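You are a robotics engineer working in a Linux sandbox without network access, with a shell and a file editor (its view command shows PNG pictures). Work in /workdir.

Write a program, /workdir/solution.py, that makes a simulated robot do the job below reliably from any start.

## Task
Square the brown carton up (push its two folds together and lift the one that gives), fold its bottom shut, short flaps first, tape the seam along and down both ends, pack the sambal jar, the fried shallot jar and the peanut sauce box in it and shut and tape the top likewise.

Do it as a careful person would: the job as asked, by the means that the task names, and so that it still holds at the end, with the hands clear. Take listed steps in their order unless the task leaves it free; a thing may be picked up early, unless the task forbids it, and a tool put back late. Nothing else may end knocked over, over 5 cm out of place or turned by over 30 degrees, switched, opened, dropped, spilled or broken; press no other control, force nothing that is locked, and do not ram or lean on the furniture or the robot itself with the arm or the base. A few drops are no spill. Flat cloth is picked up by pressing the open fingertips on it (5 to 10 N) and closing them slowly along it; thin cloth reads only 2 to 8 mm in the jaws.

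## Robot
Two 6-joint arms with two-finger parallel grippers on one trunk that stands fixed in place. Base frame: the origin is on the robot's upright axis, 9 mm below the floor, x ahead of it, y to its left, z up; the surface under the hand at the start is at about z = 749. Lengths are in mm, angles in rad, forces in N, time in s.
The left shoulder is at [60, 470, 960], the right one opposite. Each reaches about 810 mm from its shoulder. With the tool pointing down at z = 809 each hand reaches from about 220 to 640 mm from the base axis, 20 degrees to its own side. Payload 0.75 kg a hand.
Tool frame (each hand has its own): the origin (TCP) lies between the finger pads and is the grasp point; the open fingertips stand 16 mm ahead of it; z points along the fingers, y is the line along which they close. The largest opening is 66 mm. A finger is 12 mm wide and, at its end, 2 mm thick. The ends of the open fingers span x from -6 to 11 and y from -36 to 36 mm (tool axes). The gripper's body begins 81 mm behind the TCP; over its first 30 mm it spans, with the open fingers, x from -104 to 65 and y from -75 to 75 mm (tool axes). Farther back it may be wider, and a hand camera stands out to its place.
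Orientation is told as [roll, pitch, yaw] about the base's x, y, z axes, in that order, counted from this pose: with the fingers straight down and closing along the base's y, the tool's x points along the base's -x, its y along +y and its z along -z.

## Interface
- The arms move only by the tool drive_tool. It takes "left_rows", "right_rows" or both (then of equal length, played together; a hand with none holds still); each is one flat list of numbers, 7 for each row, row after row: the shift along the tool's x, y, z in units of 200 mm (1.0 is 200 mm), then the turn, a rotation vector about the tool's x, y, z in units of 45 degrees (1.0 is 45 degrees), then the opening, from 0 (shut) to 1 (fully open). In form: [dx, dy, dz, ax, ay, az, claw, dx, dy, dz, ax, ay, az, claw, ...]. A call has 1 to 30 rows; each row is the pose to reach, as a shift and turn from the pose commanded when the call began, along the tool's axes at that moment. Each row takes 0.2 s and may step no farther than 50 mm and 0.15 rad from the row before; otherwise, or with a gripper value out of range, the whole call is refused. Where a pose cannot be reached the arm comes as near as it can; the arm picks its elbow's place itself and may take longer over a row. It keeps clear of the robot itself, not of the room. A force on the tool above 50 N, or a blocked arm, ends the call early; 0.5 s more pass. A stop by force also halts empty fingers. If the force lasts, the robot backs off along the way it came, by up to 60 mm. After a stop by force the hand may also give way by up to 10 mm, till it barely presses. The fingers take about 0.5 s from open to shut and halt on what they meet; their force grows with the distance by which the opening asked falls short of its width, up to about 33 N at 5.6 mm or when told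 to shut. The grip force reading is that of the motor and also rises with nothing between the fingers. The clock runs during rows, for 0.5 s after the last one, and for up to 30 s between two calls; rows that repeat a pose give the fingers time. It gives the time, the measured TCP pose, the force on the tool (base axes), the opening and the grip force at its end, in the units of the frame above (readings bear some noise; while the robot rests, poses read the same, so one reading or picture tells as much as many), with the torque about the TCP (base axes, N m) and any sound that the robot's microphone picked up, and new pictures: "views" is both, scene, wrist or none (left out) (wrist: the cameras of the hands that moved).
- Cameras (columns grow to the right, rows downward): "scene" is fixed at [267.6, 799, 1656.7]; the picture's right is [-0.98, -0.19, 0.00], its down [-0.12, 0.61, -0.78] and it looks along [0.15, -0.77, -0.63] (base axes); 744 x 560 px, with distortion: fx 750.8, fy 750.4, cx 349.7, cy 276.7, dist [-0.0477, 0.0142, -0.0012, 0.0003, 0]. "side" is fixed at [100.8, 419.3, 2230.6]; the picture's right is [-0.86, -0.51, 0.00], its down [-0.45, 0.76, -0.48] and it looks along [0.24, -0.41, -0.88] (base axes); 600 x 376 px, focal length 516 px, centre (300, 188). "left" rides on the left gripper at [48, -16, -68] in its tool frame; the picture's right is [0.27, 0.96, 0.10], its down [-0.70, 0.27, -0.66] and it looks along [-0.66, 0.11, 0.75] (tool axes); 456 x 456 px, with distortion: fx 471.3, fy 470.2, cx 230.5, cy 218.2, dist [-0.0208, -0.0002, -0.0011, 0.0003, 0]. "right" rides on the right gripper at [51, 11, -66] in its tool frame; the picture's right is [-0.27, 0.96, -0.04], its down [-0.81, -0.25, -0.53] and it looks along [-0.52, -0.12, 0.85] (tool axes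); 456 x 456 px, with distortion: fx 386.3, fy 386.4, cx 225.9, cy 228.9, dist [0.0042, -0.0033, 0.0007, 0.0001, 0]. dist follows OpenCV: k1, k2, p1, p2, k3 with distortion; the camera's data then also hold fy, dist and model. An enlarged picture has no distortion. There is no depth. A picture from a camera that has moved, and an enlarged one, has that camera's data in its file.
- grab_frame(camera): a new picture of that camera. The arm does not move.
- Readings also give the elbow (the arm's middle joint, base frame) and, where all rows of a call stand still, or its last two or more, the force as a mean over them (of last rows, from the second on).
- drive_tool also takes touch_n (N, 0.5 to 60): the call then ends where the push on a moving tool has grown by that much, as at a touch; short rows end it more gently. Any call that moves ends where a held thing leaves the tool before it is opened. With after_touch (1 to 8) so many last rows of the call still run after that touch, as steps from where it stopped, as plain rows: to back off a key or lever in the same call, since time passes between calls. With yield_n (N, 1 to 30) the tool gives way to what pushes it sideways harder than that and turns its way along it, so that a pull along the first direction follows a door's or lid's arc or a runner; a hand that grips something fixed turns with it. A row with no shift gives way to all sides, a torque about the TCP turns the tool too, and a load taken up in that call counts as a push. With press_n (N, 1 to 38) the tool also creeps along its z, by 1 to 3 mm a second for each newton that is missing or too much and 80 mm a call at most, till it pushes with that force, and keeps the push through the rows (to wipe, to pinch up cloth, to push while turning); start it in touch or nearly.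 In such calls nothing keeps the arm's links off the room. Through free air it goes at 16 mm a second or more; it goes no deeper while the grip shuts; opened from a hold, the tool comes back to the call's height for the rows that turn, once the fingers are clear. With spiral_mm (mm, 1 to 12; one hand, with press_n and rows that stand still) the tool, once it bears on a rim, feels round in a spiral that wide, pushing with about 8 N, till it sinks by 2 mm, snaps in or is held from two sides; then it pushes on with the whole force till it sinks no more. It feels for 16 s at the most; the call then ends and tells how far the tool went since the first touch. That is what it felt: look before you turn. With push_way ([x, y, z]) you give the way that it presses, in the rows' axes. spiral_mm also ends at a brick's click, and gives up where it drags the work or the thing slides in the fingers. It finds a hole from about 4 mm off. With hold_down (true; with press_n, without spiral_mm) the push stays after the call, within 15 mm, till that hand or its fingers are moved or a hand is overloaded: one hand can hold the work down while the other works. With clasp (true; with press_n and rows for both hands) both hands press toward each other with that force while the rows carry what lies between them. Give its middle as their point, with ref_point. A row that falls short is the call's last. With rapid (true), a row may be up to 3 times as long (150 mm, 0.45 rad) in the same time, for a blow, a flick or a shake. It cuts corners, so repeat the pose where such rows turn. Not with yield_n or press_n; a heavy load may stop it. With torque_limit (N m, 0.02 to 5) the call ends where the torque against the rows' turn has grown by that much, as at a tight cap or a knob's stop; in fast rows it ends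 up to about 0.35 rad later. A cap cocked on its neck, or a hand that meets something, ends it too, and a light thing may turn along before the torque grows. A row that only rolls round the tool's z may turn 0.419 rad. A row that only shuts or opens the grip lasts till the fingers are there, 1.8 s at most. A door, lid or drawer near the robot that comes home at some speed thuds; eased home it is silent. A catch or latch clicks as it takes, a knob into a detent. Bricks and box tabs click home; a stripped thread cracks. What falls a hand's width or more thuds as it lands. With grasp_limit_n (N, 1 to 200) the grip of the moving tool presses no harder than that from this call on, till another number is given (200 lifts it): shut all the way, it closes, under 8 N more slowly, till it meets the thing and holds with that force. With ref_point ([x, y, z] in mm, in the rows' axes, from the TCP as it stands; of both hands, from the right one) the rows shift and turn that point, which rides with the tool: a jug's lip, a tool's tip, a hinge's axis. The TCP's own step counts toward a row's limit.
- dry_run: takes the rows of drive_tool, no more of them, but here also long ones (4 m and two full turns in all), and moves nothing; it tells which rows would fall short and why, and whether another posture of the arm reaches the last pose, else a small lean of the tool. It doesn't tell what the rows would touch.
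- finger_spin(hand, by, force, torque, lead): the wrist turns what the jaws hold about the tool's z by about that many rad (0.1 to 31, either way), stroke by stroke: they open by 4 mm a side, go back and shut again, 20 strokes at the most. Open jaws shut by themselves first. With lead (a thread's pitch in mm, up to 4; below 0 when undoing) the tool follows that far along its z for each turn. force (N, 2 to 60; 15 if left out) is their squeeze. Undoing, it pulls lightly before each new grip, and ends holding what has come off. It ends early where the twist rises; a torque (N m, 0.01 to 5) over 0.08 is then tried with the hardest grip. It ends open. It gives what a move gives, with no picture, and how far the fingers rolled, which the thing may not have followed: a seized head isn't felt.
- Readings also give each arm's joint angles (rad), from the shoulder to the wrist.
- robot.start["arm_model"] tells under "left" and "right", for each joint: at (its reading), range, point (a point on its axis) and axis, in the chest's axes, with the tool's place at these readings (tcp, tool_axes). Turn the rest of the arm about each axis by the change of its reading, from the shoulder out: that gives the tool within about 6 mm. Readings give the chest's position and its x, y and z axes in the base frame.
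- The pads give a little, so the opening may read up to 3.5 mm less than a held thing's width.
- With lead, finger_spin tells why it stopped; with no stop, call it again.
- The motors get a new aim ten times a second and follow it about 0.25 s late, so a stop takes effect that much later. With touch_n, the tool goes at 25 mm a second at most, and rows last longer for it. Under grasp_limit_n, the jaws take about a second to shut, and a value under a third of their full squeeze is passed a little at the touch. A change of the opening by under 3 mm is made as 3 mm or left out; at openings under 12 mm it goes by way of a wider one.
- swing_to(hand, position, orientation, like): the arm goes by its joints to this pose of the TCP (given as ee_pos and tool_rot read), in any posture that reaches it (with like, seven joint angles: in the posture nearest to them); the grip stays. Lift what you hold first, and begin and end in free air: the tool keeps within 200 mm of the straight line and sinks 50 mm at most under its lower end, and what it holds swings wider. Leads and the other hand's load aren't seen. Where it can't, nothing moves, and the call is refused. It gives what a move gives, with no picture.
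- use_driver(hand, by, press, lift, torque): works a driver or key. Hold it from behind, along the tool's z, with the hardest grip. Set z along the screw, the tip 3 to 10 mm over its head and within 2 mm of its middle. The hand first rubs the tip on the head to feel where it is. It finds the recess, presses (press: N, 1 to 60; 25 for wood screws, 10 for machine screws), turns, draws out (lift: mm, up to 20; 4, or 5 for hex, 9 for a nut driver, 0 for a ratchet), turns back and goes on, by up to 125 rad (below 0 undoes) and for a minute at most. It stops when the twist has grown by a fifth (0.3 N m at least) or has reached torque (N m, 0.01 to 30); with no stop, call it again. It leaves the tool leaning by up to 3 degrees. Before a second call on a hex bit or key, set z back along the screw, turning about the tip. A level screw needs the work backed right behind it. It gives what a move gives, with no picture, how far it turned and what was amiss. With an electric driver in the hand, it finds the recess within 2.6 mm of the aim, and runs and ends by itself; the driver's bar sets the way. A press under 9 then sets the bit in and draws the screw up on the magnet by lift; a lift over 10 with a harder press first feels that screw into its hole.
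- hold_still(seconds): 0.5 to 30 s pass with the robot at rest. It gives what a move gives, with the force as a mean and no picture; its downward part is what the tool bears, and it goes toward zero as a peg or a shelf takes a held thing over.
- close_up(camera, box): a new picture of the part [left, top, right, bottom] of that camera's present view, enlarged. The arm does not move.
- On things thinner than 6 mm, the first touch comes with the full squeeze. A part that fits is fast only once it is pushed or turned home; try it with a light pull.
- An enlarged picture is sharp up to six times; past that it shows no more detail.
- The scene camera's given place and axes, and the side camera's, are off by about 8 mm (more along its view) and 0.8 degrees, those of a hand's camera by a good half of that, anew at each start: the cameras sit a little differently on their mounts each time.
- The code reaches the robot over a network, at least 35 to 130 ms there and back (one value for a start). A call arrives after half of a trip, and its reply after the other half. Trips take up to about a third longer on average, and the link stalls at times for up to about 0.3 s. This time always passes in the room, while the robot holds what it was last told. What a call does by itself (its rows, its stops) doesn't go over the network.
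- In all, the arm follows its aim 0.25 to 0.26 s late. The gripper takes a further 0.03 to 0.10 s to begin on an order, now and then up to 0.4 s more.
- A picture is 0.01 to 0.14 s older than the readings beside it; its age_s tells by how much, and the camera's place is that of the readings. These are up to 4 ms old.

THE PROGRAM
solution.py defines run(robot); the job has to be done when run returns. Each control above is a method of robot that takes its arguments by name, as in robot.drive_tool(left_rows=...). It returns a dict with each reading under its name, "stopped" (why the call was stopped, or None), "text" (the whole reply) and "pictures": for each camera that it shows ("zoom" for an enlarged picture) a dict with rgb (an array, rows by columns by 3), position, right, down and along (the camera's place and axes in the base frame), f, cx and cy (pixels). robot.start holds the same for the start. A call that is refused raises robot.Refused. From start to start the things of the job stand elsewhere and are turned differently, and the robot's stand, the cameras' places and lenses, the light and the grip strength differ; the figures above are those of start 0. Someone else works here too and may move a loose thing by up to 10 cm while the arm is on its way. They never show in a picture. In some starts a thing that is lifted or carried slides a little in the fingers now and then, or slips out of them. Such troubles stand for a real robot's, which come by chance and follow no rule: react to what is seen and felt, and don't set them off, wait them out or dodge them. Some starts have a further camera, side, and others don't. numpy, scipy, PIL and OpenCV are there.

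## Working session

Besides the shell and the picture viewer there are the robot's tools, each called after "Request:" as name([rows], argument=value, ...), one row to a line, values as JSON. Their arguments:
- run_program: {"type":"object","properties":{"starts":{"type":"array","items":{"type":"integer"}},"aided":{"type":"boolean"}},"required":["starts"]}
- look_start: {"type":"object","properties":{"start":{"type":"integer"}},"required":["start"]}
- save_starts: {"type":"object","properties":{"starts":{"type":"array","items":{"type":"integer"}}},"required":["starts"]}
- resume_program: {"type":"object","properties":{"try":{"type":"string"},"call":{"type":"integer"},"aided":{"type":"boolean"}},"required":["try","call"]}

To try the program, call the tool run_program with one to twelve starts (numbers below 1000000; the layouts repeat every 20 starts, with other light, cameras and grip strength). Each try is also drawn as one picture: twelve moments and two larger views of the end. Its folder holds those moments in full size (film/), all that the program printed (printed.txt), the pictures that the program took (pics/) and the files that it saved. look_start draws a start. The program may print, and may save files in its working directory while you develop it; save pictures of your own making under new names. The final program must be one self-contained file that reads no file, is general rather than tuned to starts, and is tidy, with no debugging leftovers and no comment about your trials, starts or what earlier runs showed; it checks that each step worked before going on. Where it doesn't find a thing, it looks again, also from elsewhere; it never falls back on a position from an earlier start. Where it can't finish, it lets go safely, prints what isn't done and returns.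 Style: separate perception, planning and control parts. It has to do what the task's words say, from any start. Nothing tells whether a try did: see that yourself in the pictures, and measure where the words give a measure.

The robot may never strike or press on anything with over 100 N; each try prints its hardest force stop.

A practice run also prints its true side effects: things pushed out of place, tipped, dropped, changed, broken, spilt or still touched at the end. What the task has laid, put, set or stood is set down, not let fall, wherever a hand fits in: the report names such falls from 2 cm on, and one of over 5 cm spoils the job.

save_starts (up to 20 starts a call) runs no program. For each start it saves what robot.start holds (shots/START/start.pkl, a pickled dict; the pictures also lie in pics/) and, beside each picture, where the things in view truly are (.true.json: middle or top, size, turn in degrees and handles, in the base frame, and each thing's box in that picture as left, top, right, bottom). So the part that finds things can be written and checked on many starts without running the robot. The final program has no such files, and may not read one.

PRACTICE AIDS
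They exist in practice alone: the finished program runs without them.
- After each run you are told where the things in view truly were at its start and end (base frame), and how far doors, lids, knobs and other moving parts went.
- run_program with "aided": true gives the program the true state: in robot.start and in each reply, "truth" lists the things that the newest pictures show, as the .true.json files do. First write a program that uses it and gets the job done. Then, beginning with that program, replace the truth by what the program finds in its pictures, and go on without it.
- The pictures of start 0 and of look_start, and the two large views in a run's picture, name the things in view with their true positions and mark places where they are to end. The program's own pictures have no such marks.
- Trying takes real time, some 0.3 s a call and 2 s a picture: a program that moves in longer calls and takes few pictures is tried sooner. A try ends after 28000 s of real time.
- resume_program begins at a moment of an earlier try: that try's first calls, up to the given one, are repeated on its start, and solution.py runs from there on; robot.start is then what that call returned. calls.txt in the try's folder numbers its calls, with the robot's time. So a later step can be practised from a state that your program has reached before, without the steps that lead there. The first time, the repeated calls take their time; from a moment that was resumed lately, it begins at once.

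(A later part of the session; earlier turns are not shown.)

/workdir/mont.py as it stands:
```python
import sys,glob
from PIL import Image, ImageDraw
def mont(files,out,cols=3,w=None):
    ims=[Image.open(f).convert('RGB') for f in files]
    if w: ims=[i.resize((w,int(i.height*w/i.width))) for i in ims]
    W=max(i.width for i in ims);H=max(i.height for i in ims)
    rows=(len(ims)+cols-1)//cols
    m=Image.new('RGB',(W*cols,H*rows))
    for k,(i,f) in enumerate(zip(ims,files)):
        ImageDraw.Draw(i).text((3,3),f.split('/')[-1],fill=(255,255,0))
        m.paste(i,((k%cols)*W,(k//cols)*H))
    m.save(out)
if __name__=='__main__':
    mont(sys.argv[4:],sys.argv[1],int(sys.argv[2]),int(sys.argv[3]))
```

Request:
run_program(starts=[100,101,102,103,104,105,106,107,108,109,110,111])

```text
start 100: the program ran to its end; ended at 386 s after 162 calls; force stops 0; side effects: none; picture: runs/074_start100/film.png
truly, at the start (base frame, mm): sambal jar middle [459.0, 84.0, 785.0], turned -77.0 degrees; brown carton inside top [431.0, -209.0, 822.0], turned -113.0 degrees; fried shallot jar middle [437.0, -5.0, 785.0], turned -99.0 degrees; peanut sauce box middle [567.0, 11.0, 768.0], turned -53.0 degrees; brown carton back bottom flap middle [338.0, -321.0, 759.0], turned to 0.0 degrees (shut 90.0, open 0.0); brown carton right bottom flap middle [330.0, -351.0, 753.0], turned to -0.0 degrees (shut 90.0, open 0.0); brown carton back wall middle [415.0, -354.0, 759.0], turned to 178.0 degrees (shut 90.0, open 0.0); brown carton right wall middle [403.0, -382.0, 753.0], turned to 2.0 degrees (shut 90.0, open 0.0); brown carton front bottom flap middle [393.0, -193.0, 750.0], turned to 0.0 degrees (shut 90.0, open 0.0); brown carton left bottom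 flap middle [408.0, -166.0, 757.0], turned to 0.0 degrees (shut 90.0, open 0.0); brown carton back top flap middle [492.0, -387.0, 759.0], turned to 0.0 degrees (shut 90.0, open 0.0); brown carton left wall middle [482.0, -198.0, 757.0], turned to 2.0 degrees (shut 90.0, open 0.0); brown carton right top flap middle [477.0, -413.0, 753.0], turned to -0.0 degrees (shut 90.0, open 0.0); brown carton front top flap middle [547.0, -258.0, 750.0], turned to 0.0 degrees (shut 90.0, open 0.0); brown carton left top flap middle [555.0, -229.0, 757.0], turned to 0.0 degrees (shut 90.0, open 0.0); red tape gun middle [495.0, -620.0, 778.0], turned 52.0 degrees
truly, at the end (base frame, mm): brown carton middle [470.0, -225.0, 750.0], turned -113.0 degrees; sambal jar middle [584.0, 216.0, 785.0], turned -59.0 degrees; brown carton inside top [431.0, -209.0, 822.0], turned -113.0 degrees; fried shallot jar middle [560.0, 311.0, 785.0], turned -66.0 degrees; peanut sauce box middle [439.0, 299.0, 768.0], turned -5.0 degrees; red tape gun middle [495.0, -620.0, 778.0], turned 52.0 degrees; brown carton right wall middle [403.0, -382.0, 753.0], turned to 2.0 degrees (shut 90.0, open 0.0); brown carton right bottom flap middle [330.0, -351.0, 753.0], turned to -0.0 degrees (shut 90.0, open 0.0); brown carton right top flap middle [477.0, -413.0, 753.0], turned to -0.0 degrees (shut 90.0, open 0.0); brown carton back wall middle [415.0, -354.0, 759.0], turned to 178.0 degrees (shut 90.0, open 0.0); brown carton back bottom flap middle [338.0, -321.0, 759.0], turned to 0.0 degrees (shut 90.0, open 0.0); brown carton back top flap middle [492.0, -387.0, 759.0], turned to 0.0 degrees (shut 90.0, open 0.0)
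truly, parts that move: brown carton back bottom flap turns from 90 (shut) to 0 (open) degrees: 0 at the start, 0 to 0 on the way, 0 at the end; brown carton right bottom flap turns from 90 (shut) to 0 (open) degrees: -0 at the start, -0 to -0 on the way, -0 at the end; brown carton back wall turns from 90 (shut) to 0 (open) degrees: 178 at the start, 178 to 178 on the way, 178 at the end; brown carton right wall turns from 90 (shut) to 0 (open) degrees: 2 at the start, 2 to 2 on the way, 2 at the end; brown carton front bottom flap turns from 90 (shut) to 0 (open) degrees: 0 at the start, 0 to 0 on the way, 0 at the end; brown carton left bottom flap turns from 90 (shut) to 0 (open) degrees: 0 at the start, 0 to 0 on the way, 0 at the end; brown carton back top flap turns from 90 (shut) to 0 (open) degrees: 0 at the start, 0 to 0 on the way, 0 at the end; brown carton left wall turns from 90 (shut) to 0 (open) degrees: 2 at the start, 2 to 2 on the way, 2 at the end
Trying to set the goods aside: the sambal jar or the fried shallot jar is not to be seen
Giving up, as the sambal jar or the fried shallot jar is not to be seen. Not done: set the goods aside, square the carton up, stand it bottom up, fold its bottom shut, tape its bottom, stand it upright, open its top, pack the jars and the box, fold its top shut, tape its top, put the tape gun back, take the hands clear.

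start 101: the program ran to its end; ended at 1705 s after 865 calls; force stops 0; side effects: none; picture: runs/074_start101/film.png
truly, at the start (base frame, mm): sambal jar middle [399.0, 157.0, 767.0], turned -88.0 degrees; brown carton inside top [390.0, -147.0, 804.0], turned -104.0 degrees; fried shallot jar middle [419.0, 230.0, 767.0], turned -68.0 degrees; peanut sauce box middle [544.0, 101.0, 750.0], turned 100.0 degrees; brown carton back wall middle [398.0, -293.0, 741.0], turned to 178.0 degrees (shut 90.0, open 0.0); brown carton back top flap middle [480.0, -313.0, 741.0], turned to 0.0 degrees (shut 90.0, open 0.0); brown carton right wall middle [391.0, -322.0, 735.0], turned to 2.0 degrees (shut 90.0, open 0.0); brown carton right top flap middle [469.0, -341.0, 735.0], turned to -0.0 degrees (shut 90.0, open 0.0); brown carton front top flap middle [513.0, -177.0, 732.0], turned to 0.0 degrees (shut 90.0, open 0.0); brown carton left wall middle [438.0, -128.0, 738.0], turned to 2.0 degrees (shut 90.0, open 0.0); brown carton back bottom flap middle [317.0, -273.0, 741.0], turned to 0.0 degrees (shut 90.0, open 0.0); brown carton left top flap middle [516.0, -146.0, 738.0], turned to 0.0 degrees (shut 90.0, open 0.0); brown carton right bottom flap middle [314.0, -304.0, 735.0], turned to -0.0 degrees (shut 90.0, open 0.0); brown carton front bottom flap middle [350.0, -137.0, 732.0], turned to 0.0 degrees (shut 90.0, open 0.0); brown carton left bottom flap middle [361.0, -109.0, 738.0], turned to 0.0 degrees (shut 90.0, open 0.0); red tape gun middle [535.0, -551.0, 759.0], turned 60.0 degrees
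truly, at the end (base frame, mm): brown carton middle [476.0, -26.0, 780.0], turned -64.0 degrees; sambal jar middle [427.0, -133.0, 774.0], turned -72.0 degrees; brown carton inside top [411.0, -57.0, 738.0], turned -64.0 degrees; fried shallot jar middle [366.0, -3.0, 774.0], turned 110.0 degrees; peanut sauce box middle [401.0, -65.0, 754.0], turned 26.0 degrees; red tape gun middle [549.0, -537.0, 759.0], turned 58.0 degrees
truly, parts that move: brown carton back wall turns from 90 (shut) to 0 (open) degrees: 178 at the start, 45 to 178 on the way, 90.2 at the end; brown carton back top flap turns from 90 (shut) to 0 (open) degrees: 0 at the start, -103.1 to 90.4 on the way, 90.2 at the end; brown carton right wall turns from 90 (shut) to 0 (open) degrees: 2 at the start, 2 to 135 on the way, 89.8 at the end; brown carton right top flap turns from 90 (shut) to 0 (open) degrees: -0 at the start, -0 to 98.9 on the way, 89.9 at the end; brown carton front top flap turns from 90 (shut) to 0 (open) degrees: 0 at the start, -2.2 to 90.3 on the way, 90.3 at the end; brown carton left wall turns from 90 (shut) to 0 (open) degrees: 2 at the start, 2 to 135 on the way, 89.8 at the end; brown carton back bottom flap turns from 90 (shut) to 0 (open) degrees: 0 at the start, 0 to 90.3 on the way, 90 at the end; brown carton left top flap turns from 90 (shut) to 0 (open) degrees: 0 at the start, 0 to 99.1 on the way, 89.9 at the end
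Trying to tape its bottom: the carton is not where it was
Trying to open its top: the carton is not where it was
Trying to pack the jars and the box: the sambal jar is not where it was
Trying to tape its top: the carton is not where it was
Done: the carton is packed and taped shut.

start 102: the program ran to its end; ended at 1179 s after 628 calls; force stops 0; side effects: none; picture: runs/074_start102/film.png
truly, at the start (base frame, mm): sambal jar middle [372.0, 133.0, 772.0], turned -78.0 degrees; brown carton inside top [309.0, -178.0, 809.0], turned -85.0 degrees; fried shallot jar middle [344.0, 40.0, 772.0], turned -111.0 degrees; peanut sauce box middle [462.0, 79.0, 755.0], turned 114.0 degrees; brown carton back wall middle [362.0, -314.0, 746.0], turned to 178.0 degrees (shut 90.0, open 0.0); brown carton back bottom flap middle [278.0, -321.0, 746.0], turned to 0.0 degrees (shut 90.0, open 0.0); brown carton left wall middle [348.0, -145.0, 744.0], turned to 2.0 degrees (shut 90.0, open 0.0); brown carton front bottom flap middle [267.0, -182.0, 737.0], turned to 0.0 degrees (shut 90.0, open 0.0); brown carton left bottom flap middle [268.0, -151.0, 744.0], turned to 0.0 degrees (shut 90.0, open 0.0); brown carton right wall middle [364.0, -345.0, 740.0], turned to 2.0 degrees (shut 90.0, open 0.0); brown carton back top flap middle [445.0, -308.0, 746.0], turned to 0.0 degrees (shut 90.0, open 0.0); brown carton right bottom flap middle [284.0, -351.0, 740.0], turned to -0.0 degrees (shut 90.0, open 0.0); brown carton front top flap middle [434.0, -168.0, 737.0], turned to 0.0 degrees (shut 90.0, open 0.0); brown carton left top flap middle [428.0, -139.0, 744.0], turned to 0.0 degrees (shut 90.0, open 0.0); brown carton right top flap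 middle [444.0, -338.0, 740.0], turned to -0.0 degrees (shut 90.0, open 0.0); red tape gun middle [331.0, -580.0, 765.0], turned 25.0 degrees
truly, at the end (base frame, mm): brown carton middle [376.0, -104.0, 855.0], turned -52.0 degrees; sambal jar middle [499.0, 369.0, 772.0], turned -64.0 degrees; brown carton inside top [432.0, -60.0, 897.0], turned -52.0 degrees; fried shallot jar middle [292.0, 286.0, 772.0], turned -96.0 degrees; peanut sauce box middle [377.0, 358.0, 755.0], turned 174.0 degrees; red tape gun middle [380.0, -562.0, 765.0], turned 24.0 degrees
truly, parts that move: brown carton back wall turns from 90 (shut) to 0 (open) degrees: 178 at the start, 45 to 178 on the way, 92.8 at the end; brown carton back bottom flap turns from 90 (shut) to 0 (open) degrees: 0 at the start, 0 to 90.4 on the way, 90.3 at the end; brown carton left wall turns from 90 (shut) to 0 (open) degrees: 2 at the start, 2 to 135 on the way, 87.2 at the end; brown carton front bottom flap turns from 90 (shut) to 0 (open) degrees: 0 at the start, 0 to 90.4 on the way, 90.3 at the end; brown carton left bottom flap turns from 90 (shut) to 0 (open) degrees: 0 at the start, 0 to 99 on the way, 90 at the end; brown carton right wall turns from 90 (shut) to 0 (open) degrees: 2 at the start, 2 to 135 on the way, 87.2 at the end; brown carton back top flap turns from 90 (shut) to 0 (open) degrees: 0 at the start, -3.1 to 5.8 on the way, 1 at the end; brown carton right bottom flap turns from 90 (shut) to 0 (open) degrees: -0 at the start, -0 to 99.3 on the way, 90 at the end
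Trying to set the goods aside: stopped in row 6 (left hand): the held thing left the tool; the commanded pose is now the measured one
Trying to tape its bottom: the tape does not take
Trying to tape its bottom: the tape does not take
Trying to tape its bottom: a way of the right hand is out of its reach
Trying to tape its bottom: the right hand cannot reach its work
Trying to tape its bottom: the right hand cannot reach its work
Trying to tape its bottom: the right hand cannot reach its work
Giving up, as 6 tries to tape its bottom failed. Not done: tape its bottom, stand it upright, open its top, pack the jars and the box, fold its top shut, tape its top, put the tape gun back, take the hands clear.

start 103: the program ran to its end; ended at 406 s after 216 calls; force stops 0; side effects: none; picture: runs/074_start103/film.png
truly, at the start (base frame, mm): brown carton middle [388.0, 18.0, 748.0], turned -61.0 degrees; sambal jar middle [327.0, 201.0, 783.0], turned -98.0 degrees; brown carton inside top [351.0, -2.0, 819.0], turned -61.0 degrees; fried shallot jar middle [276.0, 249.0, 783.0], turned -99.0 degrees; peanut sauce box middle [472.0, 241.0, 766.0], turned 111.0 degrees; brown carton back bottom flap middle [382.0, -145.0, 757.0], turned to 0.0 degrees (shut 90.0, open 0.0); brown carton front bottom flap middle [314.0, -23.0, 748.0], turned to 0.0 degrees (shut 90.0, open 0.0); brown carton left bottom flap middle [303.0, 6.0, 754.0], turned to 0.0 degrees (shut 90.0, open 0.0); brown carton back wall middle [455.0, -105.0, 757.0], turned to 178.0 degrees (shut 90.0, open 0.0); brown carton left wall middle [373.0, 44.0, 754.0], turned to 2.0 degrees (shut 90.0, open 0.0); brown carton back top flap middle [529.0, -64.0, 757.0], turned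 to 0.0 degrees (shut 90.0, open 0.0); brown carton front top flap middle [461.0, 58.0, 748.0], turned to 0.0 degrees (shut 90.0, open 0.0); brown carton left top flap middle [443.0, 83.0, 754.0], turned to 0.0 degrees (shut 90.0, open 0.0); red tape gun middle [492.0, -331.0, 775.0], turned 65.0 degrees; checked tea towel middle [552.0, 524.0, 769.0], its own corners [[517.0, 593.0, 747.0], [633.0, 598.0, 747.0], [559.0, 464.0, 747.0], [419.0, 485.0, 747.0]], 21% lying open; carton leaflet middle [752.0, -10.0, 879.0], turned -82.0 degrees
truly, at the end (base frame, mm): brown carton middle [388.0, 18.0, 748.0], turned -61.0 degrees; sambal jar middle [330.0, 413.0, 783.0], turned 34.0 degrees; brown carton inside top [351.0, -2.0, 819.0], turned -61.0 degrees; fried shallot jar middle [276.0, 249.0, 783.0], turned -99.0 degrees; peanut sauce box middle [472.0, 241.0, 766.0], turned 111.0 degrees; checked tea towel middle [552.0, 524.0, 769.0], its own corners [[517.0, 593.0, 747.0], [633.0, 598.0, 747.0], [559.0, 464.0, 747.0], [419.0, 485.0, 747.0]], 21% lying open
truly, parts that move: brown carton back bottom flap turns from 90 (shut) to 0 (open) degrees: 0 at the start, 0 to 0 on the way, 0 at the end; brown carton front bottom flap turns from 90 (shut) to 0 (open) degrees: 0 at the start, 0 to 0 on the way, 0 at the end; brown carton left bottom flap turns from 90 (shut) to 0 (open) degrees: 0 at the start, 0 to 0 on the way, 0 at the end; brown carton back wall turns from 90 (shut) to 0 (open) degrees: 178 at the start, 178 to 178 on the way, 178 at the end; brown carton left wall turns from 90 (shut) to 0 (open) degrees: 2 at the start, 2 to 2 on the way, 2 at the end; brown carton back top flap turns from 90 (shut) to 0 (open) degrees: 0 at the start, 0 to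 0 on the way, 0 at the end; brown carton front top flap turns from 90 (shut) to 0 (open) degrees: 0 at the start, 0 to 0 on the way, 0 at the end; brown carton left top flap turns from 90 (shut) to 0 (open) degrees: 0 at the start, 0 to 0 on the way, 0 at the end
Trying to set the goods aside: the sambal jar is not where it was
Trying to set the goods aside: the left hand cannot reach its work
Trying to set the goods aside: the left hand cannot reach its work
Trying to set the goods aside: the left hand cannot reach its work
Trying to set the goods aside: the left hand cannot reach its work
Trying to set the goods aside: the left hand cannot reach its work
Giving up, as 6 tries to set the goods aside failed. Not done: set the goods aside, square the carton up, stand it bottom up, fold its bottom shut, tape its bottom, stand it upright, open its top, pack the jars and the box, fold its top shut, tape its top, put the tape gun back, take the hands clear.

start 104: the program ran to its end; ended at 1383 s after 698 calls; force stops 0; side effects: none; picture: runs/074_start104/film.png
truly, at the start (base frame, mm): sambal jar middle [454.0, 25.0, 786.0], turned -90.0 degrees; brown carton inside top [396.0, -219.0, 823.0], turned -86.0 degrees; fried shallot jar middle [457.0, 158.0, 786.0], turned -119.0 degrees; peanut sauce box middle [579.0, 29.0, 769.0], turned 149.0 degrees; brown carton left bottom flap middle [357.0, -191.0, 757.0], turned to 0.0 degrees (shut 90.0, open 0.0); brown carton left wall middle [437.0, -187.0, 757.0], turned to 2.0 degrees (shut 90.0, open 0.0); brown carton back bottom flap middle [363.0, -361.0, 760.0], turned to 0.0 degrees (shut 90.0, open 0.0); brown carton back wall middle [447.0, -356.0, 760.0], turned to 178.0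 degrees (shut 90.0, open 0.0); brown carton front bottom flap middle [355.0, -222.0, 751.0], turned to 0.0 degrees (shut 90.0, open 0.0); brown carton right bottom flap middle [369.0, -391.0, 753.0], turned to -0.0 degrees (shut 90.0, open 0.0); brown carton left top flap middle [516.0, -182.0, 757.0], turned to 0.0 degrees (shut 90.0, open 0.0); brown carton back top flap middle [531.0, -351.0, 760.0], turned to 0.0 degrees (shut 90.0, open 0.0); brown carton front top flap middle [522.0, -211.0, 751.0], turned to 0.0 degrees (shut 90.0, open 0.0)
truly, at the end (base frame, mm): brown carton middle [474.0, -23.0, 799.0], turned -64.0 degrees; sambal jar middle [424.0, -124.0, 793.0], turned -106.0 degrees; brown carton inside top [409.0, -55.0, 757.0], turned -64.0 degrees; fried shallot jar middle [366.0, -3.0, 793.0], turned 35.0 degrees; peanut sauce box middle [397.0, -64.0, 772.0], turned 26.0 degrees; red tape gun middle [460.0, -633.0, 778.0], turned -24.0 degrees
truly, parts that move: brown carton left bottom flap turns from 90 (shut) to 0 (open) degrees: 0 at the start, 0 to 98.9 on the way, 89.7 at the end; brown carton left wall turns from 90 (shut) to 0 (open) degrees: 2 at the start, 2 to 134.4 on the way, 89.8 at the end; brown carton back bottom flap turns from 90 (shut) to 0 (open) degrees: 0 at the start, 0 to 90.3 on the way, 90 at the end; brown carton back wall turns from 90 (shut) to 0 (open) degrees: 178 at the start, 45.6 to 178 on the way, 90.2 at the end; brown carton front bottom flap turns from 90 (shut) to 0 (open) degrees: 0 at the start, 0 to 90.4 on the way, 90 at the end; brown carton right bottom flap turns from 90 (shut) to 0 (open) degrees: -0 at the start, -0 to 98.9 on the way, 89.7 at the end; brown carton left top flap turns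 from 90 (shut) to 0 (open) degrees: 0 at the start, 0 to 99.3 on the way, 89.9 at the end; brown carton back top flap turns from 90 (shut) to 0 (open) degrees: 0 at the start, -101.9 to 90.4 on the way, 90.2 at the end
Done: the carton is packed and taped shut.

start 105: the program ran to its end; ended at 448 s after 174 calls; force stops 0; side effects: none; picture: runs/074_start105/film.png
truly, at the start (base frame, mm): brown carton middle [361.0, -191.0, 734.0], turned -95.0 degrees; sambal jar middle [304.0, 53.0, 767.0], turned -99.0 degrees; brown carton inside top [319.0, -188.0, 806.0], turned -95.0 degrees; fried shallot jar middle [327.0, 185.0, 767.0], turned -88.0 degrees; peanut sauce box middle [487.0, 69.0, 753.0], turned 48.0 degrees; brown carton back wall middle [349.0, -331.0, 743.0], turned to 178.0 degrees (shut 90.0, open 0.0); brown carton back top flap middle [433.0, -338.0, 743.0], turned to 0.0 degrees (shut 90.0, open 0.0); brown carton left wall middle [364.0, -161.0, 740.0], turned to 2.0 degrees (shut 90.0, open 0.0); brown carton back bottom flap middle [266.0, -324.0, 743.0], turned to 0.0 degrees (shut 90.0, open 0.0); brown carton front top flap middle [445.0, -198.0, 734.0], turned to 0.0 degrees (shut 90.0, open 0.0); brown carton left top flap middle [443.0, -168.0, 740.0], turned to 0.0 degrees (shut 90.0, open 0.0); brown carton front bottom flap middle [278.0, -184.0, 734.0], turned to 0.0 degrees (shut 90.0, open 0.0); brown carton left bottom flap middle [284.0, -155.0, 740.0], turned to 0.0 degrees (shut 90.0, open 0.0); red tape gun middle [316.0, -561.0, 761.0], turned 31.0 degrees; carton leaflet middle [686.0, -357.0, 865.0], turned -112.0 degrees
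truly, at the end (base frame, mm): sambal jar middle [302.0, 287.0, 767.0], turned -77.0 degrees; brown carton inside top [319.0, -188.0, 806.0], turned -95.0 degrees; fried shallot jar middle [505.0, 359.0, 767.0], turned -54.0 degrees; peanut sauce box middle [403.0, 313.0, 753.0], turned 173.0 degrees; red tape gun middle [316.0, -561.0, 761.0], turned 31.0 degrees; brown carton back wall middle [349.0, -331.0, 743.0], turned to 178.0 degrees (shut 90.0, open 0.0); brown carton back bottom flap middle [266.0, -324.0, 743.0], turned to 0.0 degrees (shut 90.0, open 0.0)
truly, parts that move: brown carton back wall turns from 90 (shut) to 0 (open) degrees: 178 at the start, 178 to 178 on the way, 178 at the end; brown carton back top flap turns from 90 (shut) to 0 (open) degrees: 0 at the start, 0 to 0 on the way, 0 at the end; brown carton left wall turns from 90 (shut) to 0 (open) degrees: 2 at the start, 2 to 2 on the way, 2 at the end; brown carton back bottom flap turns from 90 (shut) to 0 (open) degrees: 0 at the start, 0 to 0 on the way, 0 at the end; brown carton front top flap turns from 90 (shut) to 0 (open) degrees: 0 at the start, 0 to 0 on the way, 0 at the end; brown carton left top flap turns from 90 (shut) to 0 (open) degrees: 0 at the start, 0 to 0 on the way, 0 at the end; brown carton front bottom flap turns from 90 (shut) to 0 (open) degrees: 0 at the start, 0 to 0 on the way, 0 at the end; brown carton left bottom flap turns from 90 (shut) to 0 (open) degrees: 0 at the start, 0 to 0 on the way, 0 at the end
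Trying to set the goods aside: the peanut sauce box is not to be seen
Giving up, as the peanut sauce box is not to be seen. Not done: set the goods aside, square the carton up, stand it bottom up, fold its bottom shut, tape its bottom, stand it upright, open its top, pack the jars and the box, fold its top shut, tape its top, put the tape gun back, take the hands clear.

start 106: the program ran to its end; ended at 1784 s after 942 calls; force stops 0; side effects: none; picture: runs/074_start106/film.png
truly, at the start (base frame, mm): brown carton middle [421.0, -303.0, 733.0], turned -120.0 degrees; sambal jar middle [389.0, 61.0, 768.0], turned -95.0 degrees; brown carton inside top [384.0, -282.0, 805.0], turned -120.0 degrees; fried shallot jar middle [373.0, -49.0, 768.0], turned -75.0 degrees; peanut sauce box middle [512.0, -50.0, 751.0], turned 99.0 degrees; brown carton left bottom flap middle [366.0, -237.0, 739.0], turned to 0.0 degrees (shut 90.0, open 0.0); brown carton left wall middle [436.0, -277.0, 739.0], turned to 2.0 degrees (shut 90.0, open 0.0); brown carton back wall middle [350.0, -424.0, 742.0], turned to 178.0 degrees (shut 90.0, open 0.0); brown carton front bottom flap middle [348.0, -261.0, 733.0], turned to 0.0 degrees (shut 90.0, open 0.0); brown carton left top flap middle [505.0, -317.0, 739.0], turned to 0.0 degrees (shut 90.0, open 0.0); brown carton front top flap middle [493.0, -345.0, 733.0], turned to 0.0 degrees (shut 90.0, open 0.0); brown carton back bottom flap middle [278.0, -382.0, 742.0], turned to 0.0 degrees (shut 90.0, open 0.0); brown carton back top flap middle [423.0, -466.0, 742.0], turned to 0.0 degrees (shut 90.0, open 0.0); carton leaflet middle [737.0, -420.0, 864.0], turned -116.0 degrees
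truly, at the end (base frame, mm): brown carton middle [479.0, -39.0, 781.0], turned -66.0 degrees; sambal jar middle [432.0, -142.0, 775.0], turned -140.0 degrees; brown carton inside top [413.0, -69.0, 739.0], turned -66.0 degrees; fried shallot jar middle [378.0, -21.0, 775.0], turned 97.0 degrees; peanut sauce box middle [404.0, -76.0, 754.0], turned 25.0 degrees
truly, parts that move: brown carton left bottom flap turns from 90 (shut) to 0 (open) degrees: 0 at the start, 0 to 99.1 on the way, 89.7 at the end; brown carton left wall turns from 90 (shut) to 0 (open) degrees: 2 at the start, 2 to 135 on the way, 89.9 at the end; brown carton back wall turns from 90 (shut) to 0 (open) degrees: 178 at the start, 45 to 178 on the way, 90.1 at the end; brown carton front bottom flap turns from 90 (shut) to 0 (open) degrees: 0 at the start, 0 to 90.4 on the way, 90 at the end; brown carton left top flap turns from 90 (shut) to 0 (open) degrees: 0 at the start, 0 to 99.2 on the way, 86.7 at the end; brown carton front top flap turns from 90 (shut) to 0 (open) degrees: 0 at the start, -1 to 90.3 on the way, 49.9 at the end; brown carton back bottom flap turns from 90 (shut) to 0 (open) degrees: 0 at the start, 0 to 90.3 on the way, 90 at the end; brown carton back top flap turns from 90 (shut) to 0 (open) degrees: 0 at the start, -102.6 to 90.4 on the way, 48.6 at the end
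Trying to tape its bottom: a way of the right hand is out of its reach
Trying to stand it upright: the left hand cannot reach its work
Trying to tape its top: the tape does not take
Trying to tape its top: the tape does not take
Trying to tape its top: stopped (right hand): the held thing left the tool; the commanded pose is now the measured one
Trying to tape its top: the right hand cannot reach its work
Trying to tape its top: the right hand cannot reach its work
Trying to tape its top: the right hand cannot reach its work
Giving up, as 6 tries to tape its top failed. Not done: tape its top, put the tape gun back, take the hands clear.

start 107: the program ran to its end; ended at 1419 s after 727 calls; force stops 0; side effects: none; picture: runs/074_start107/film.png
truly, at the start (base frame, mm): brown carton middle [512.0, -233.0, 744.0], turned -97.0 degrees; sambal jar middle [480.0, 160.0, 777.0], turned -151.0 degrees; brown carton inside top [470.0, -228.0, 816.0], turned -97.0 degrees; fried shallot jar middle [423.0, 6.0, 777.0], turned -118.0 degrees; peanut sauce box middle [560.0, 37.0, 762.0], turned 111.0 degrees; brown carton left bottom flap middle [437.0, -193.0, 751.0], turned to 0.0 degrees (shut 90.0, open 0.0); brown carton front bottom flap middle [429.0, -222.0, 744.0], turned to 0.0 degrees (shut 90.0, open 0.0); brown carton back bottom flap middle [411.0, -361.0, 753.0], turned to 0.0 degrees (shut 90.0, open 0.0); brown carton left wall middle [516.0, -203.0, 751.0], turned to 2.0 degrees (shut 90.0, open 0.0); brown carton back wall middle [495.0, -372.0, 753.0], turned to 178.0 degrees (shut 90.0, open 0.0)
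truly, at the end (base frame, mm): brown carton middle [471.0, -30.0, 792.0], turned -64.0 degrees; sambal jar middle [424.0, -132.0, 785.0], turned 177.0 degrees; brown carton inside top [406.0, -62.0, 750.0], turned -64.0 degrees; fried shallot jar middle [365.0, -9.0, 785.0], turned 52.0 degrees; peanut sauce box middle [396.0, -67.0, 765.0], turned 27.0 degrees; red tape gun middle [518.0, -554.0, 771.0], turned -9.0 degrees
truly, parts that move: brown carton left bottom flap turns from 90 (shut) to 0 (open) degrees: 0 at the start, 0 to 98.8 on the way, 89.7 at the end; brown carton front bottom flap turns from 90 (shut) to 0 (open) degrees: 0 at the start, 0 to 90.4 on the way, 90 at the end; brown carton back bottom flap turns from 90 (shut) to 0 (open) degrees: 0 at the start, 0 to 90.3 on the way, 90 at the end; brown carton left wall turns from 90 (shut) to 0 (open) degrees: 2 at the start, 2 to 135 on the way, 89.9 at the end; brown carton back wall turns from 90 (shut) to 0 (open) degrees: 178 at the start, 45 to 178 on the way, 90.1 at the end; brown carton left top flap turns from 90 (shut) to 0 (open) degrees: 0 at the start, 0 to 98.5 on the way, 90 at the end; brown carton front top flap turns from 90 (shut) to 0 (open) degrees: 0 at the start, -2.9 to 90.3 on the way, 90.3 at the end; brown carton right bottom flap turns from 90 (shut) to 0 (open) degrees: -0 at the start, -0 to 98.8 on the way, 89.7 at the end
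Trying to set the goods aside: stopped in row 6 (left hand): the held thing left the tool; the commanded pose is now the measured one
Trying to pack the jars and the box: the peanut sauce box is not where it was
Done: the carton is packed and taped shut.

start 108: the program ran to its end; ended at 1690 s after 925 calls; force stops 0; side effects: none; picture: runs/074_start108/film.png
truly, at the start (base frame, mm): brown carton middle [393.0, -310.0, 750.0], turned -87.0 degrees; sambal jar middle [392.0, -70.0, 784.0], turned -83.0 degrees; brown carton inside top [351.0, -312.0, 821.0], turned -87.0 degrees; fried shallot jar middle [473.0, 34.0, 784.0], turned -104.0 degrees; peanut sauce box middle [548.0, -51.0, 768.0], turned -120.0 degrees; brown carton back bottom flap middle [316.0, -454.0, 759.0], turned to 0.0 degrees (shut 90.0, open 0.0); brown carton back wall middle [400.0, -450.0, 759.0], turned to 178.0 degrees (shut 90.0, open 0.0); brown carton front bottom flap middle [309.0, -314.0, 750.0], turned to 0.0 degrees (shut 90.0, open 0.0); brown carton left bottom flap middle [312.0, -284.0, 756.0], turned to 0.0 degrees (shut 90.0, open 0.0); brown carton left wall middle [391.0, -280.0, 756.0], turned to 2.0 degrees (shut 90.0, open 0.0); brown carton back top flap middle [483.0, -446.0, 759.0], turned to 0.0 degrees (shut 90.0, open 0.0); brown carton front top flap middle [477.0, -306.0, 750.0], turned to 0.0 degrees (shut 90.0, open 0.0); brown carton left top flap middle [471.0, -276.0, 756.0], turned to 0.0 degrees (shut 90.0, open 0.0); red tape gun middle [438.0, -643.0, 777.0], turned 12.0 degrees
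truly, at the end (base frame, mm): brown carton middle [488.0, 19.0, 798.0], turned -88.0 degrees; sambal jar middle [402.0, -53.0, 792.0], turned -114.0 degrees; brown carton inside top [417.0, 17.0, 756.0], turned -88.0 degrees; fried shallot jar middle [399.0, 85.0, 792.0], turned 35.0 degrees; peanut sauce box middle [404.0, 16.0, 771.0], turned 2.0 degrees; red tape gun middle [439.0, -642.0, 777.0], turned 11.0 degrees
truly, parts that move: brown carton back bottom flap turns from 90 (shut) to 0 (open) degrees: 0 at the start, 0 to 90.3 on the way, 90 at the end; brown carton back wall turns from 90 (shut) to 0 (open) degrees: 178 at the start, 45 to 178 on the way, 90.2 at the end; brown carton front bottom flap turns from 90 (shut) to 0 (open) degrees: 0 at the start, 0 to 90.4 on the way, 90 at the end; brown carton left bottom flap turns from 90 (shut) to 0 (open) degrees: 0 at the start, 0 to 98.9 on the way, 89.7 at the end; brown carton left wall turns from 90 (shut) to 0 (open) degrees: 2 at the start, 2 to 135 on the way, 89.8 at the end; brown carton back top flap turns from 90 (shut) to 0 (open) degrees: 0 at the start, -103.3 to 90.4 on the way, 90.2 at the end; brown carton front top flap turns from 90 (shut) to 0 (open) degrees: 0 at the start, -2.1 to 90.3 on the way, 90.2 at the end; brown carton left top flap turns from 90 (shut) to 0 (open) degrees: 0 at the start, -0.9 to 99.1 on the way, 89.9 at the end
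Trying to tape its bottom: the tape does not take
Trying to tape its bottom: stopped in row 27 (right hand): the held thing left the tool; the commanded pose is now the measured one
Trying to open its top: a way of the left hand is out of its reach
Trying to pack the jars and the box: the fried shallot jar cannot be set down where it should
Done: the carton is packed and taped shut.

start 109: the program ran to its end; ended at 1440 s after 719 calls; force stops 0; side effects: none; picture: runs/074_start109/film.png
truly, at the start (base frame, mm): brown carton middle [458.0, -267.0, 742.0], turned -107.0 degrees; sambal jar middle [460.0, -77.0, 779.0], turned -101.0 degrees; brown carton inside top [418.0, -255.0, 814.0], turned -107.0 degrees; fried shallot jar middle [497.0, 16.0, 779.0], turned -116.0 degrees; peanut sauce box middle [620.0, -63.0, 759.0], turned -11.0 degrees; brown carton back bottom flap middle [337.0, -377.0, 751.0], turned to 0.0 degrees (shut 90.0, open 0.0); brown carton back wall middle [417.0, -401.0, 751.0], turned to 178.0 degrees (shut 90.0, open 0.0); brown carton front bottom flap middle [378.0, -243.0, 742.0], turned to 0.0 degrees (shut 90.0, open 0.0); brown carton left bottom flap middle [391.0, -215.0, 748.0], turned to 0.0 degrees (shut 90.0, open 0.0); brown carton left wall middle [467.0, -238.0, 748.0], turned to 2.0 degrees (shut 90.0, open 0.0); brown carton back top flap middle [498.0, -426.0, 751.0], turned to 0.0 degrees (shut 90.0, open 0.0); brown carton front top flap middle [538.0, -292.0, 742.0], turned to 0.0 degrees (shut 90.0, open 0.0); brown carton left top flap middle [543.0, -262.0, 748.0], turned to 0.0 degrees (shut 90.0, open 0.0)
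truly, at the end (base frame, mm): brown carton middle [472.0, -28.0, 790.0], turned -64.0 degrees; sambal jar middle [420.0, -125.0, 786.0], turned -106.0 degrees; brown carton inside top [407.0, -59.0, 748.0], turned -64.0 degrees; fried shallot jar middle [364.0, -6.0, 786.0], turned 85.0 degrees; peanut sauce box middle [398.0, -65.0, 762.0], turned 26.0 degrees; red tape gun middle [455.0, -693.0, 769.0], turned 54.0 degrees
truly, parts that move: brown carton back bottom flap turns from 90 (shut) to 0 (open) degrees: 0 at the start, 0 to 90.3 on the way, 90 at the end; brown carton back wall turns from 90 (shut) to 0 (open) degrees: 178 at the start, 45.3 to 178 on the way, 90.3 at the end; brown carton front bottom flap turns from 90 (shut) to 0 (open) degrees: 0 at the start, 0 to 90.4 on the way, 90 at the end; brown carton left bottom flap turns from 90 (shut) to 0 (open) degrees: 0 at the start, 0 to 98.6 on the way, 89.7 at the end; brown carton left wall turns from 90 (shut) to 0 (open) degrees: 2 at the start, 2 to 134.7 on the way, 89.7 at the end; brown carton back top flap turns from 90 (shut) to 0 (open) degrees: 0 at the start, -102 to 90.4 on the way, 90.2 at the end; brown carton front top flap turns from 90 (shut) to 0 (open) degrees: 0 at the start, -0.9 to 90.3 on the way, 90.3 at the end; brown carton left top flap turns from 90 (shut) to 0 (open) degrees: 0 at the start, 0 to 98.5 on the way, 89.9 at the end
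Trying to pack the jars and the box: stopped in row 6 (left hand): the held thing left the tool; the commanded pose is now the measured one
Trying to pack the jars and the box: the fried shallot jar is not where it was
Done: the carton is packed and taped shut.

start 110: the program ran to its end; ended at 1541 s after 751 calls; force stops 0; side effects: none; picture: runs/074_start110/film.png
truly, at the start (base frame, mm): brown carton middle [448.0, -195.0, 740.0], turned -82.0 degrees; sambal jar middle [406.0, -7.0, 775.0], turned -87.0 degrees; brown carton inside top [407.0, -200.0, 812.0], turned -82.0 degrees; fried shallot jar middle [386.0, 179.0, 775.0], turned -113.0 degrees; peanut sauce box middle [515.0, 17.0, 757.0], turned 171.0 degrees; brown carton left bottom flap middle [365.0, -176.0, 746.0], turned to 0.0 degrees (shut 90.0, open 0.0); brown carton front bottom flap middle [365.0, -206.0, 740.0], turned to 0.0 degrees (shut 90.0, open 0.0); brown carton left wall middle [444.0, -165.0, 746.0], turned to 2.0 degrees (shut 90.0, open 0.0); brown carton back bottom flap middle [384.0, -345.0, 749.0], turned to 0.0 degrees (shut 90.0, open 0.0); brown carton back wall middle [467.0, -333.0, 749.0], turned to 178.0 degrees (shut 90.0, open 0.0); brown carton left top flap middle [524.0, -154.0, 746.0], turned to 0.0 degrees (shut 90.0, open 0.0); brown carton front top flap middle [531.0, -183.0, 740.0], turned to 0.0 degrees (shut 90.0, open 0.0); brown carton back top flap middle [550.0, -322.0, 749.0], turned to 0.0 degrees (shut 90.0, open 0.0)
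truly, at the end (base frame, mm): brown carton middle [475.0, 61.0, 788.0], turned -90.0 degrees; sambal jar middle [373.0, -12.0, 783.0], turned -165.0 degrees; brown carton inside top [404.0, 61.0, 746.0], turned -90.0 degrees; fried shallot jar middle [378.0, 132.0, 783.0], turned -11.0 degrees; peanut sauce box middle [388.0, 62.0, 760.0], turned -174.0 degrees; red tape gun middle [474.0, -597.0, 767.0], turned -6.0 degrees
truly, parts that move: brown carton left bottom flap turns from 90 (shut) to 0 (open) degrees: 0 at the start, 0 to 99 on the way, 89.7 at the end; brown carton front bottom flap turns from 90 (shut) to 0 (open) degrees: 0 at the start, 0 to 90.4 on the way, 89.9 at the end; brown carton left wall turns from 90 (shut) to 0 (open) degrees: 2 at the start, 2 to 135 on the way, 89.7 at the end; brown carton back bottom flap turns from 90 (shut) to 0 (open) degrees: 0 at the start, 0 to 90.3 on the way, 89.9 at the end; brown carton back wall turns from 90 (shut) to 0 (open) degrees: 178 at the start, 45 to 178 on the way, 90.3 at the end; brown carton left top flap turns from 90 (shut) to 0 (open) degrees: 0 at the start, 0 to 2.7 on the way, 1.4 at the end; brown carton front top flap turns from 90 (shut) to 0 (open) degrees: 0 at the start, -1.1 to 19.3 on the way, 4.3 at the end; brown carton back top flap turns from 90 (shut) to 0 (open) degrees: 0 at the start, -106.1 to 1 on the way, -62.4 at the end
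Trying to tape its bottom: stopped in row 13 (right hand): the held thing left the tool; the commanded pose is now the measured one
Trying to fold its top shut: a short flap does not go down
Trying to fold its top shut: a short flap does not go down
Trying to fold its top shut: a short flap does not go down
Trying to fold its top shut: a short flap does not go down
Trying to fold its top shut: a short flap does not go down
Trying to fold its top shut: a short flap does not go down
Giving up, as 6 tries to fold its top shut failed. Not done: fold its top shut, tape its top, put the tape gun back, take the hands clear.

start 111: the program ran to its end; ended at 1331 s after 680 calls; force stops 0; side effects: none; picture: runs/074_start111/film.png
truly, at the start (base frame, mm): sambal jar middle [391.0, 219.0, 785.0], turned -80.0 degrees; brown carton inside top [362.0, -87.0, 821.0], turned -68.0 degrees; fried shallot jar middle [372.0, 146.0, 785.0], turned -81.0 degrees; peanut sauce box middle [507.0, 186.0, 768.0], turned 49.0 degrees; brown carton left bottom flap middle [316.0, -73.0, 756.0], turned to 0.0 degrees (shut 90.0, open 0.0); brown carton front bottom flap middle [324.0, -102.0, 749.0], turned to 0.0 degrees (shut 90.0, open 0.0); brown carton left wall middle [390.0, -43.0, 756.0], turned to 2.0 degrees (shut 90.0, open 0.0); brown carton back bottom flap middle [376.0, -232.0, 758.0], turned to 0.0 degrees (shut 90.0, open 0.0); brown carton left top flap middle [464.0, -13.0, 756.0], turned to 0.0 degrees (shut 90.0, open 0.0); brown carton back wall middle [453.0, -201.0, 758.0], turned to 178.0 degrees (shut 90.0, open 0.0); brown carton front top flap middle [479.0, -40.0, 749.0], turned to 0.0 degrees (shut 90.0, open 0.0); brown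 carton back top flap middle [531.0, -170.0, 758.0], turned to 0.0 degrees (shut 90.0, open 0.0); checked tea towel middle [696.0, 407.0, 770.0], its own corners [[673.0, 481.0, 748.0], [788.0, 468.0, 748.0], [695.0, 347.0, 748.0], [559.0, 389.0, 748.0]], 21% lying open
truly, at the end (base frame, mm): brown carton middle [475.0, -29.0, 797.0], turned -64.0 degrees; sambal jar middle [426.0, -129.0, 792.0], turned -106.0 degrees; brown carton inside top [411.0, -60.0, 755.0], turned -64.0 degrees; fried shallot jar middle [369.0, -6.0, 792.0], turned 82.0 degrees; peanut sauce box middle [402.0, -67.0, 772.0], turned -154.0 degrees; red tape gun middle [521.0, -507.0, 777.0], turned -4.0 degrees
truly, parts that move: brown carton left bottom flap turns from 90 (shut) to 0 (open) degrees: 0 at the start, 0 to 99.1 on the way, 89.7 at the end; brown carton front bottom flap turns from 90 (shut) to 0 (open) degrees: 0 at the start, 0 to 90.3 on the way, 90 at the end; brown carton left wall turns from 90 (shut) to 0 (open) degrees: 2 at the start, 2 to 135 on the way, 89.8 at the end; brown carton back bottom flap turns from 90 (shut) to 0 (open) degrees: 0 at the start, 0 to 90.3 on the way, 90 at the end; brown carton left top flap turns from 90 (shut) to 0 (open) degrees: 0 at the start, 0 to 99.2 on the way, 89.9 at the end; brown carton back wall turns from 90 (shut) to 0 (open) degrees: 178 at the start, 45 to 178 on the way, 90.2 at the end; brown carton front top flap turns from 90 (shut) to 0 (open) degrees: 0 at the start, -1.2 to 90.3 on the way, 90.3 at the end; brown carton back top flap turns from 90 (shut) to 0 (open) degrees: 0 at the start, -105 to 90.4 on the way, 90.2 at the end
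Done: the carton is packed and taped shut.
```

```bash
cd /workdir && cp solution.py old/final_074.py; ls runs/074_start100; ls runs/074_start100/pics | grep png | tail -30 | tr '\n' ' '; ls runs/074_start105/pics | grep png | tail -30 | tr '\n' ' '
```

```text
calls.txt
film
film.png
pics
printed.txt
solution.py
140_zoom.png 141_zoom.png 144_left.png 145_zoom.png 146_zoom.png 149_left.png 150_zoom.png 151_zoom.png 154_left.png 155_zoom.png 156_zoom.png 162_left.png 164_right.png 165_zoom.png 167_left.png 168_zoom.png 171_left.png 172_zoom.png 174_left.png 175_zoom.png 176_zoom.png 179_left.png 180_zoom.png 181_zoom.png 183_left.png 184_zoom.png 185_zoom.png 188_left.png 189_zoom.png 190_zoom.png 120_left.png 142_left.png 157_left.png 158_zoom.png 159_zoom.png 161_left.png 162_zoom.png 163_zoom.png 165_left.png 166_zoom.png 167_zoom.png 170_left.png 171_zoom.png 172_zoom.png 177_left.png 179_right.png 180_zoom.png 181_zoom.png 183_left.png 184_zoom.png 185_zoom.png 187_left.png 188_zoom.png 189_zoom.png 192_left.png 193_zoom.png 194_zoom.png 196_left.png 197_zoom.png 198_zoom.png 
```

View /workdir/runs/074_start100/film.png

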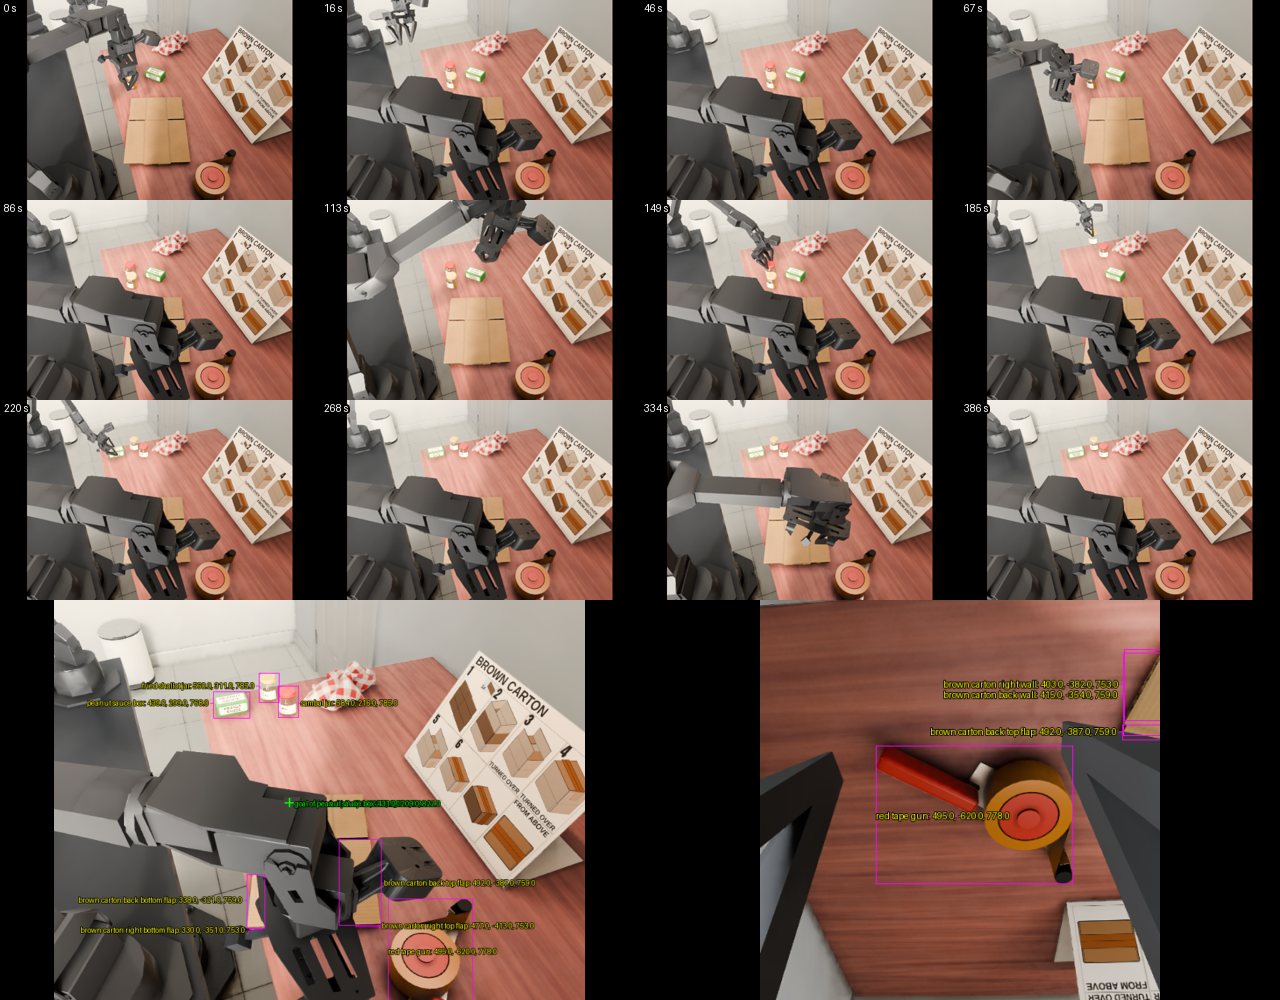

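```bash
cd /workdir && P=runs/074_start100/pics; Q=runs/074_start105/pics; python3 mont.py tmp/v.png 4 400 $P/000_scene.png $P/144_left.png $P/145_zoom.png $P/146_zoom.png $P/149_left.png $P/154_left.png $P/174_left.png $P/000_side.png $Q/000_scene.png $Q/157_left.png $Q/158_zoom.png $Q/159_zoom.png; cat $P/000_scene.json; cat start0/pics/000_scene.json
```

```text
{"position": [229.9, -807.4, 1466.0], "right": [0.9112, -0.4119, 0.0], "down": [-0.2927, -0.6475, -0.7036], "along": [0.2898, 0.6411, -0.7106], "f": 613.2, "cx": 371.2, "cy": 278.1, "fy": 613.2, "dist": [-0.0356, 0.0154, 0.0008, 0.0002, 0], "model": "radial", "age_s": 0.047}{"position": [267.6, 799.0, 1656.7], "right": [-0.9813, -0.1924, 0.0], "down": [-0.1204, 0.6143, -0.7799], "along": [0.15, -0.7653, -0.626], "f": 750.8, "cx": 349.7, "cy": 276.7, "fy": 750.4, "dist": [-0.0477, 0.0142, -0.0012, 0.0003, 0], "model": "radial", "age_s": 0.07}
```

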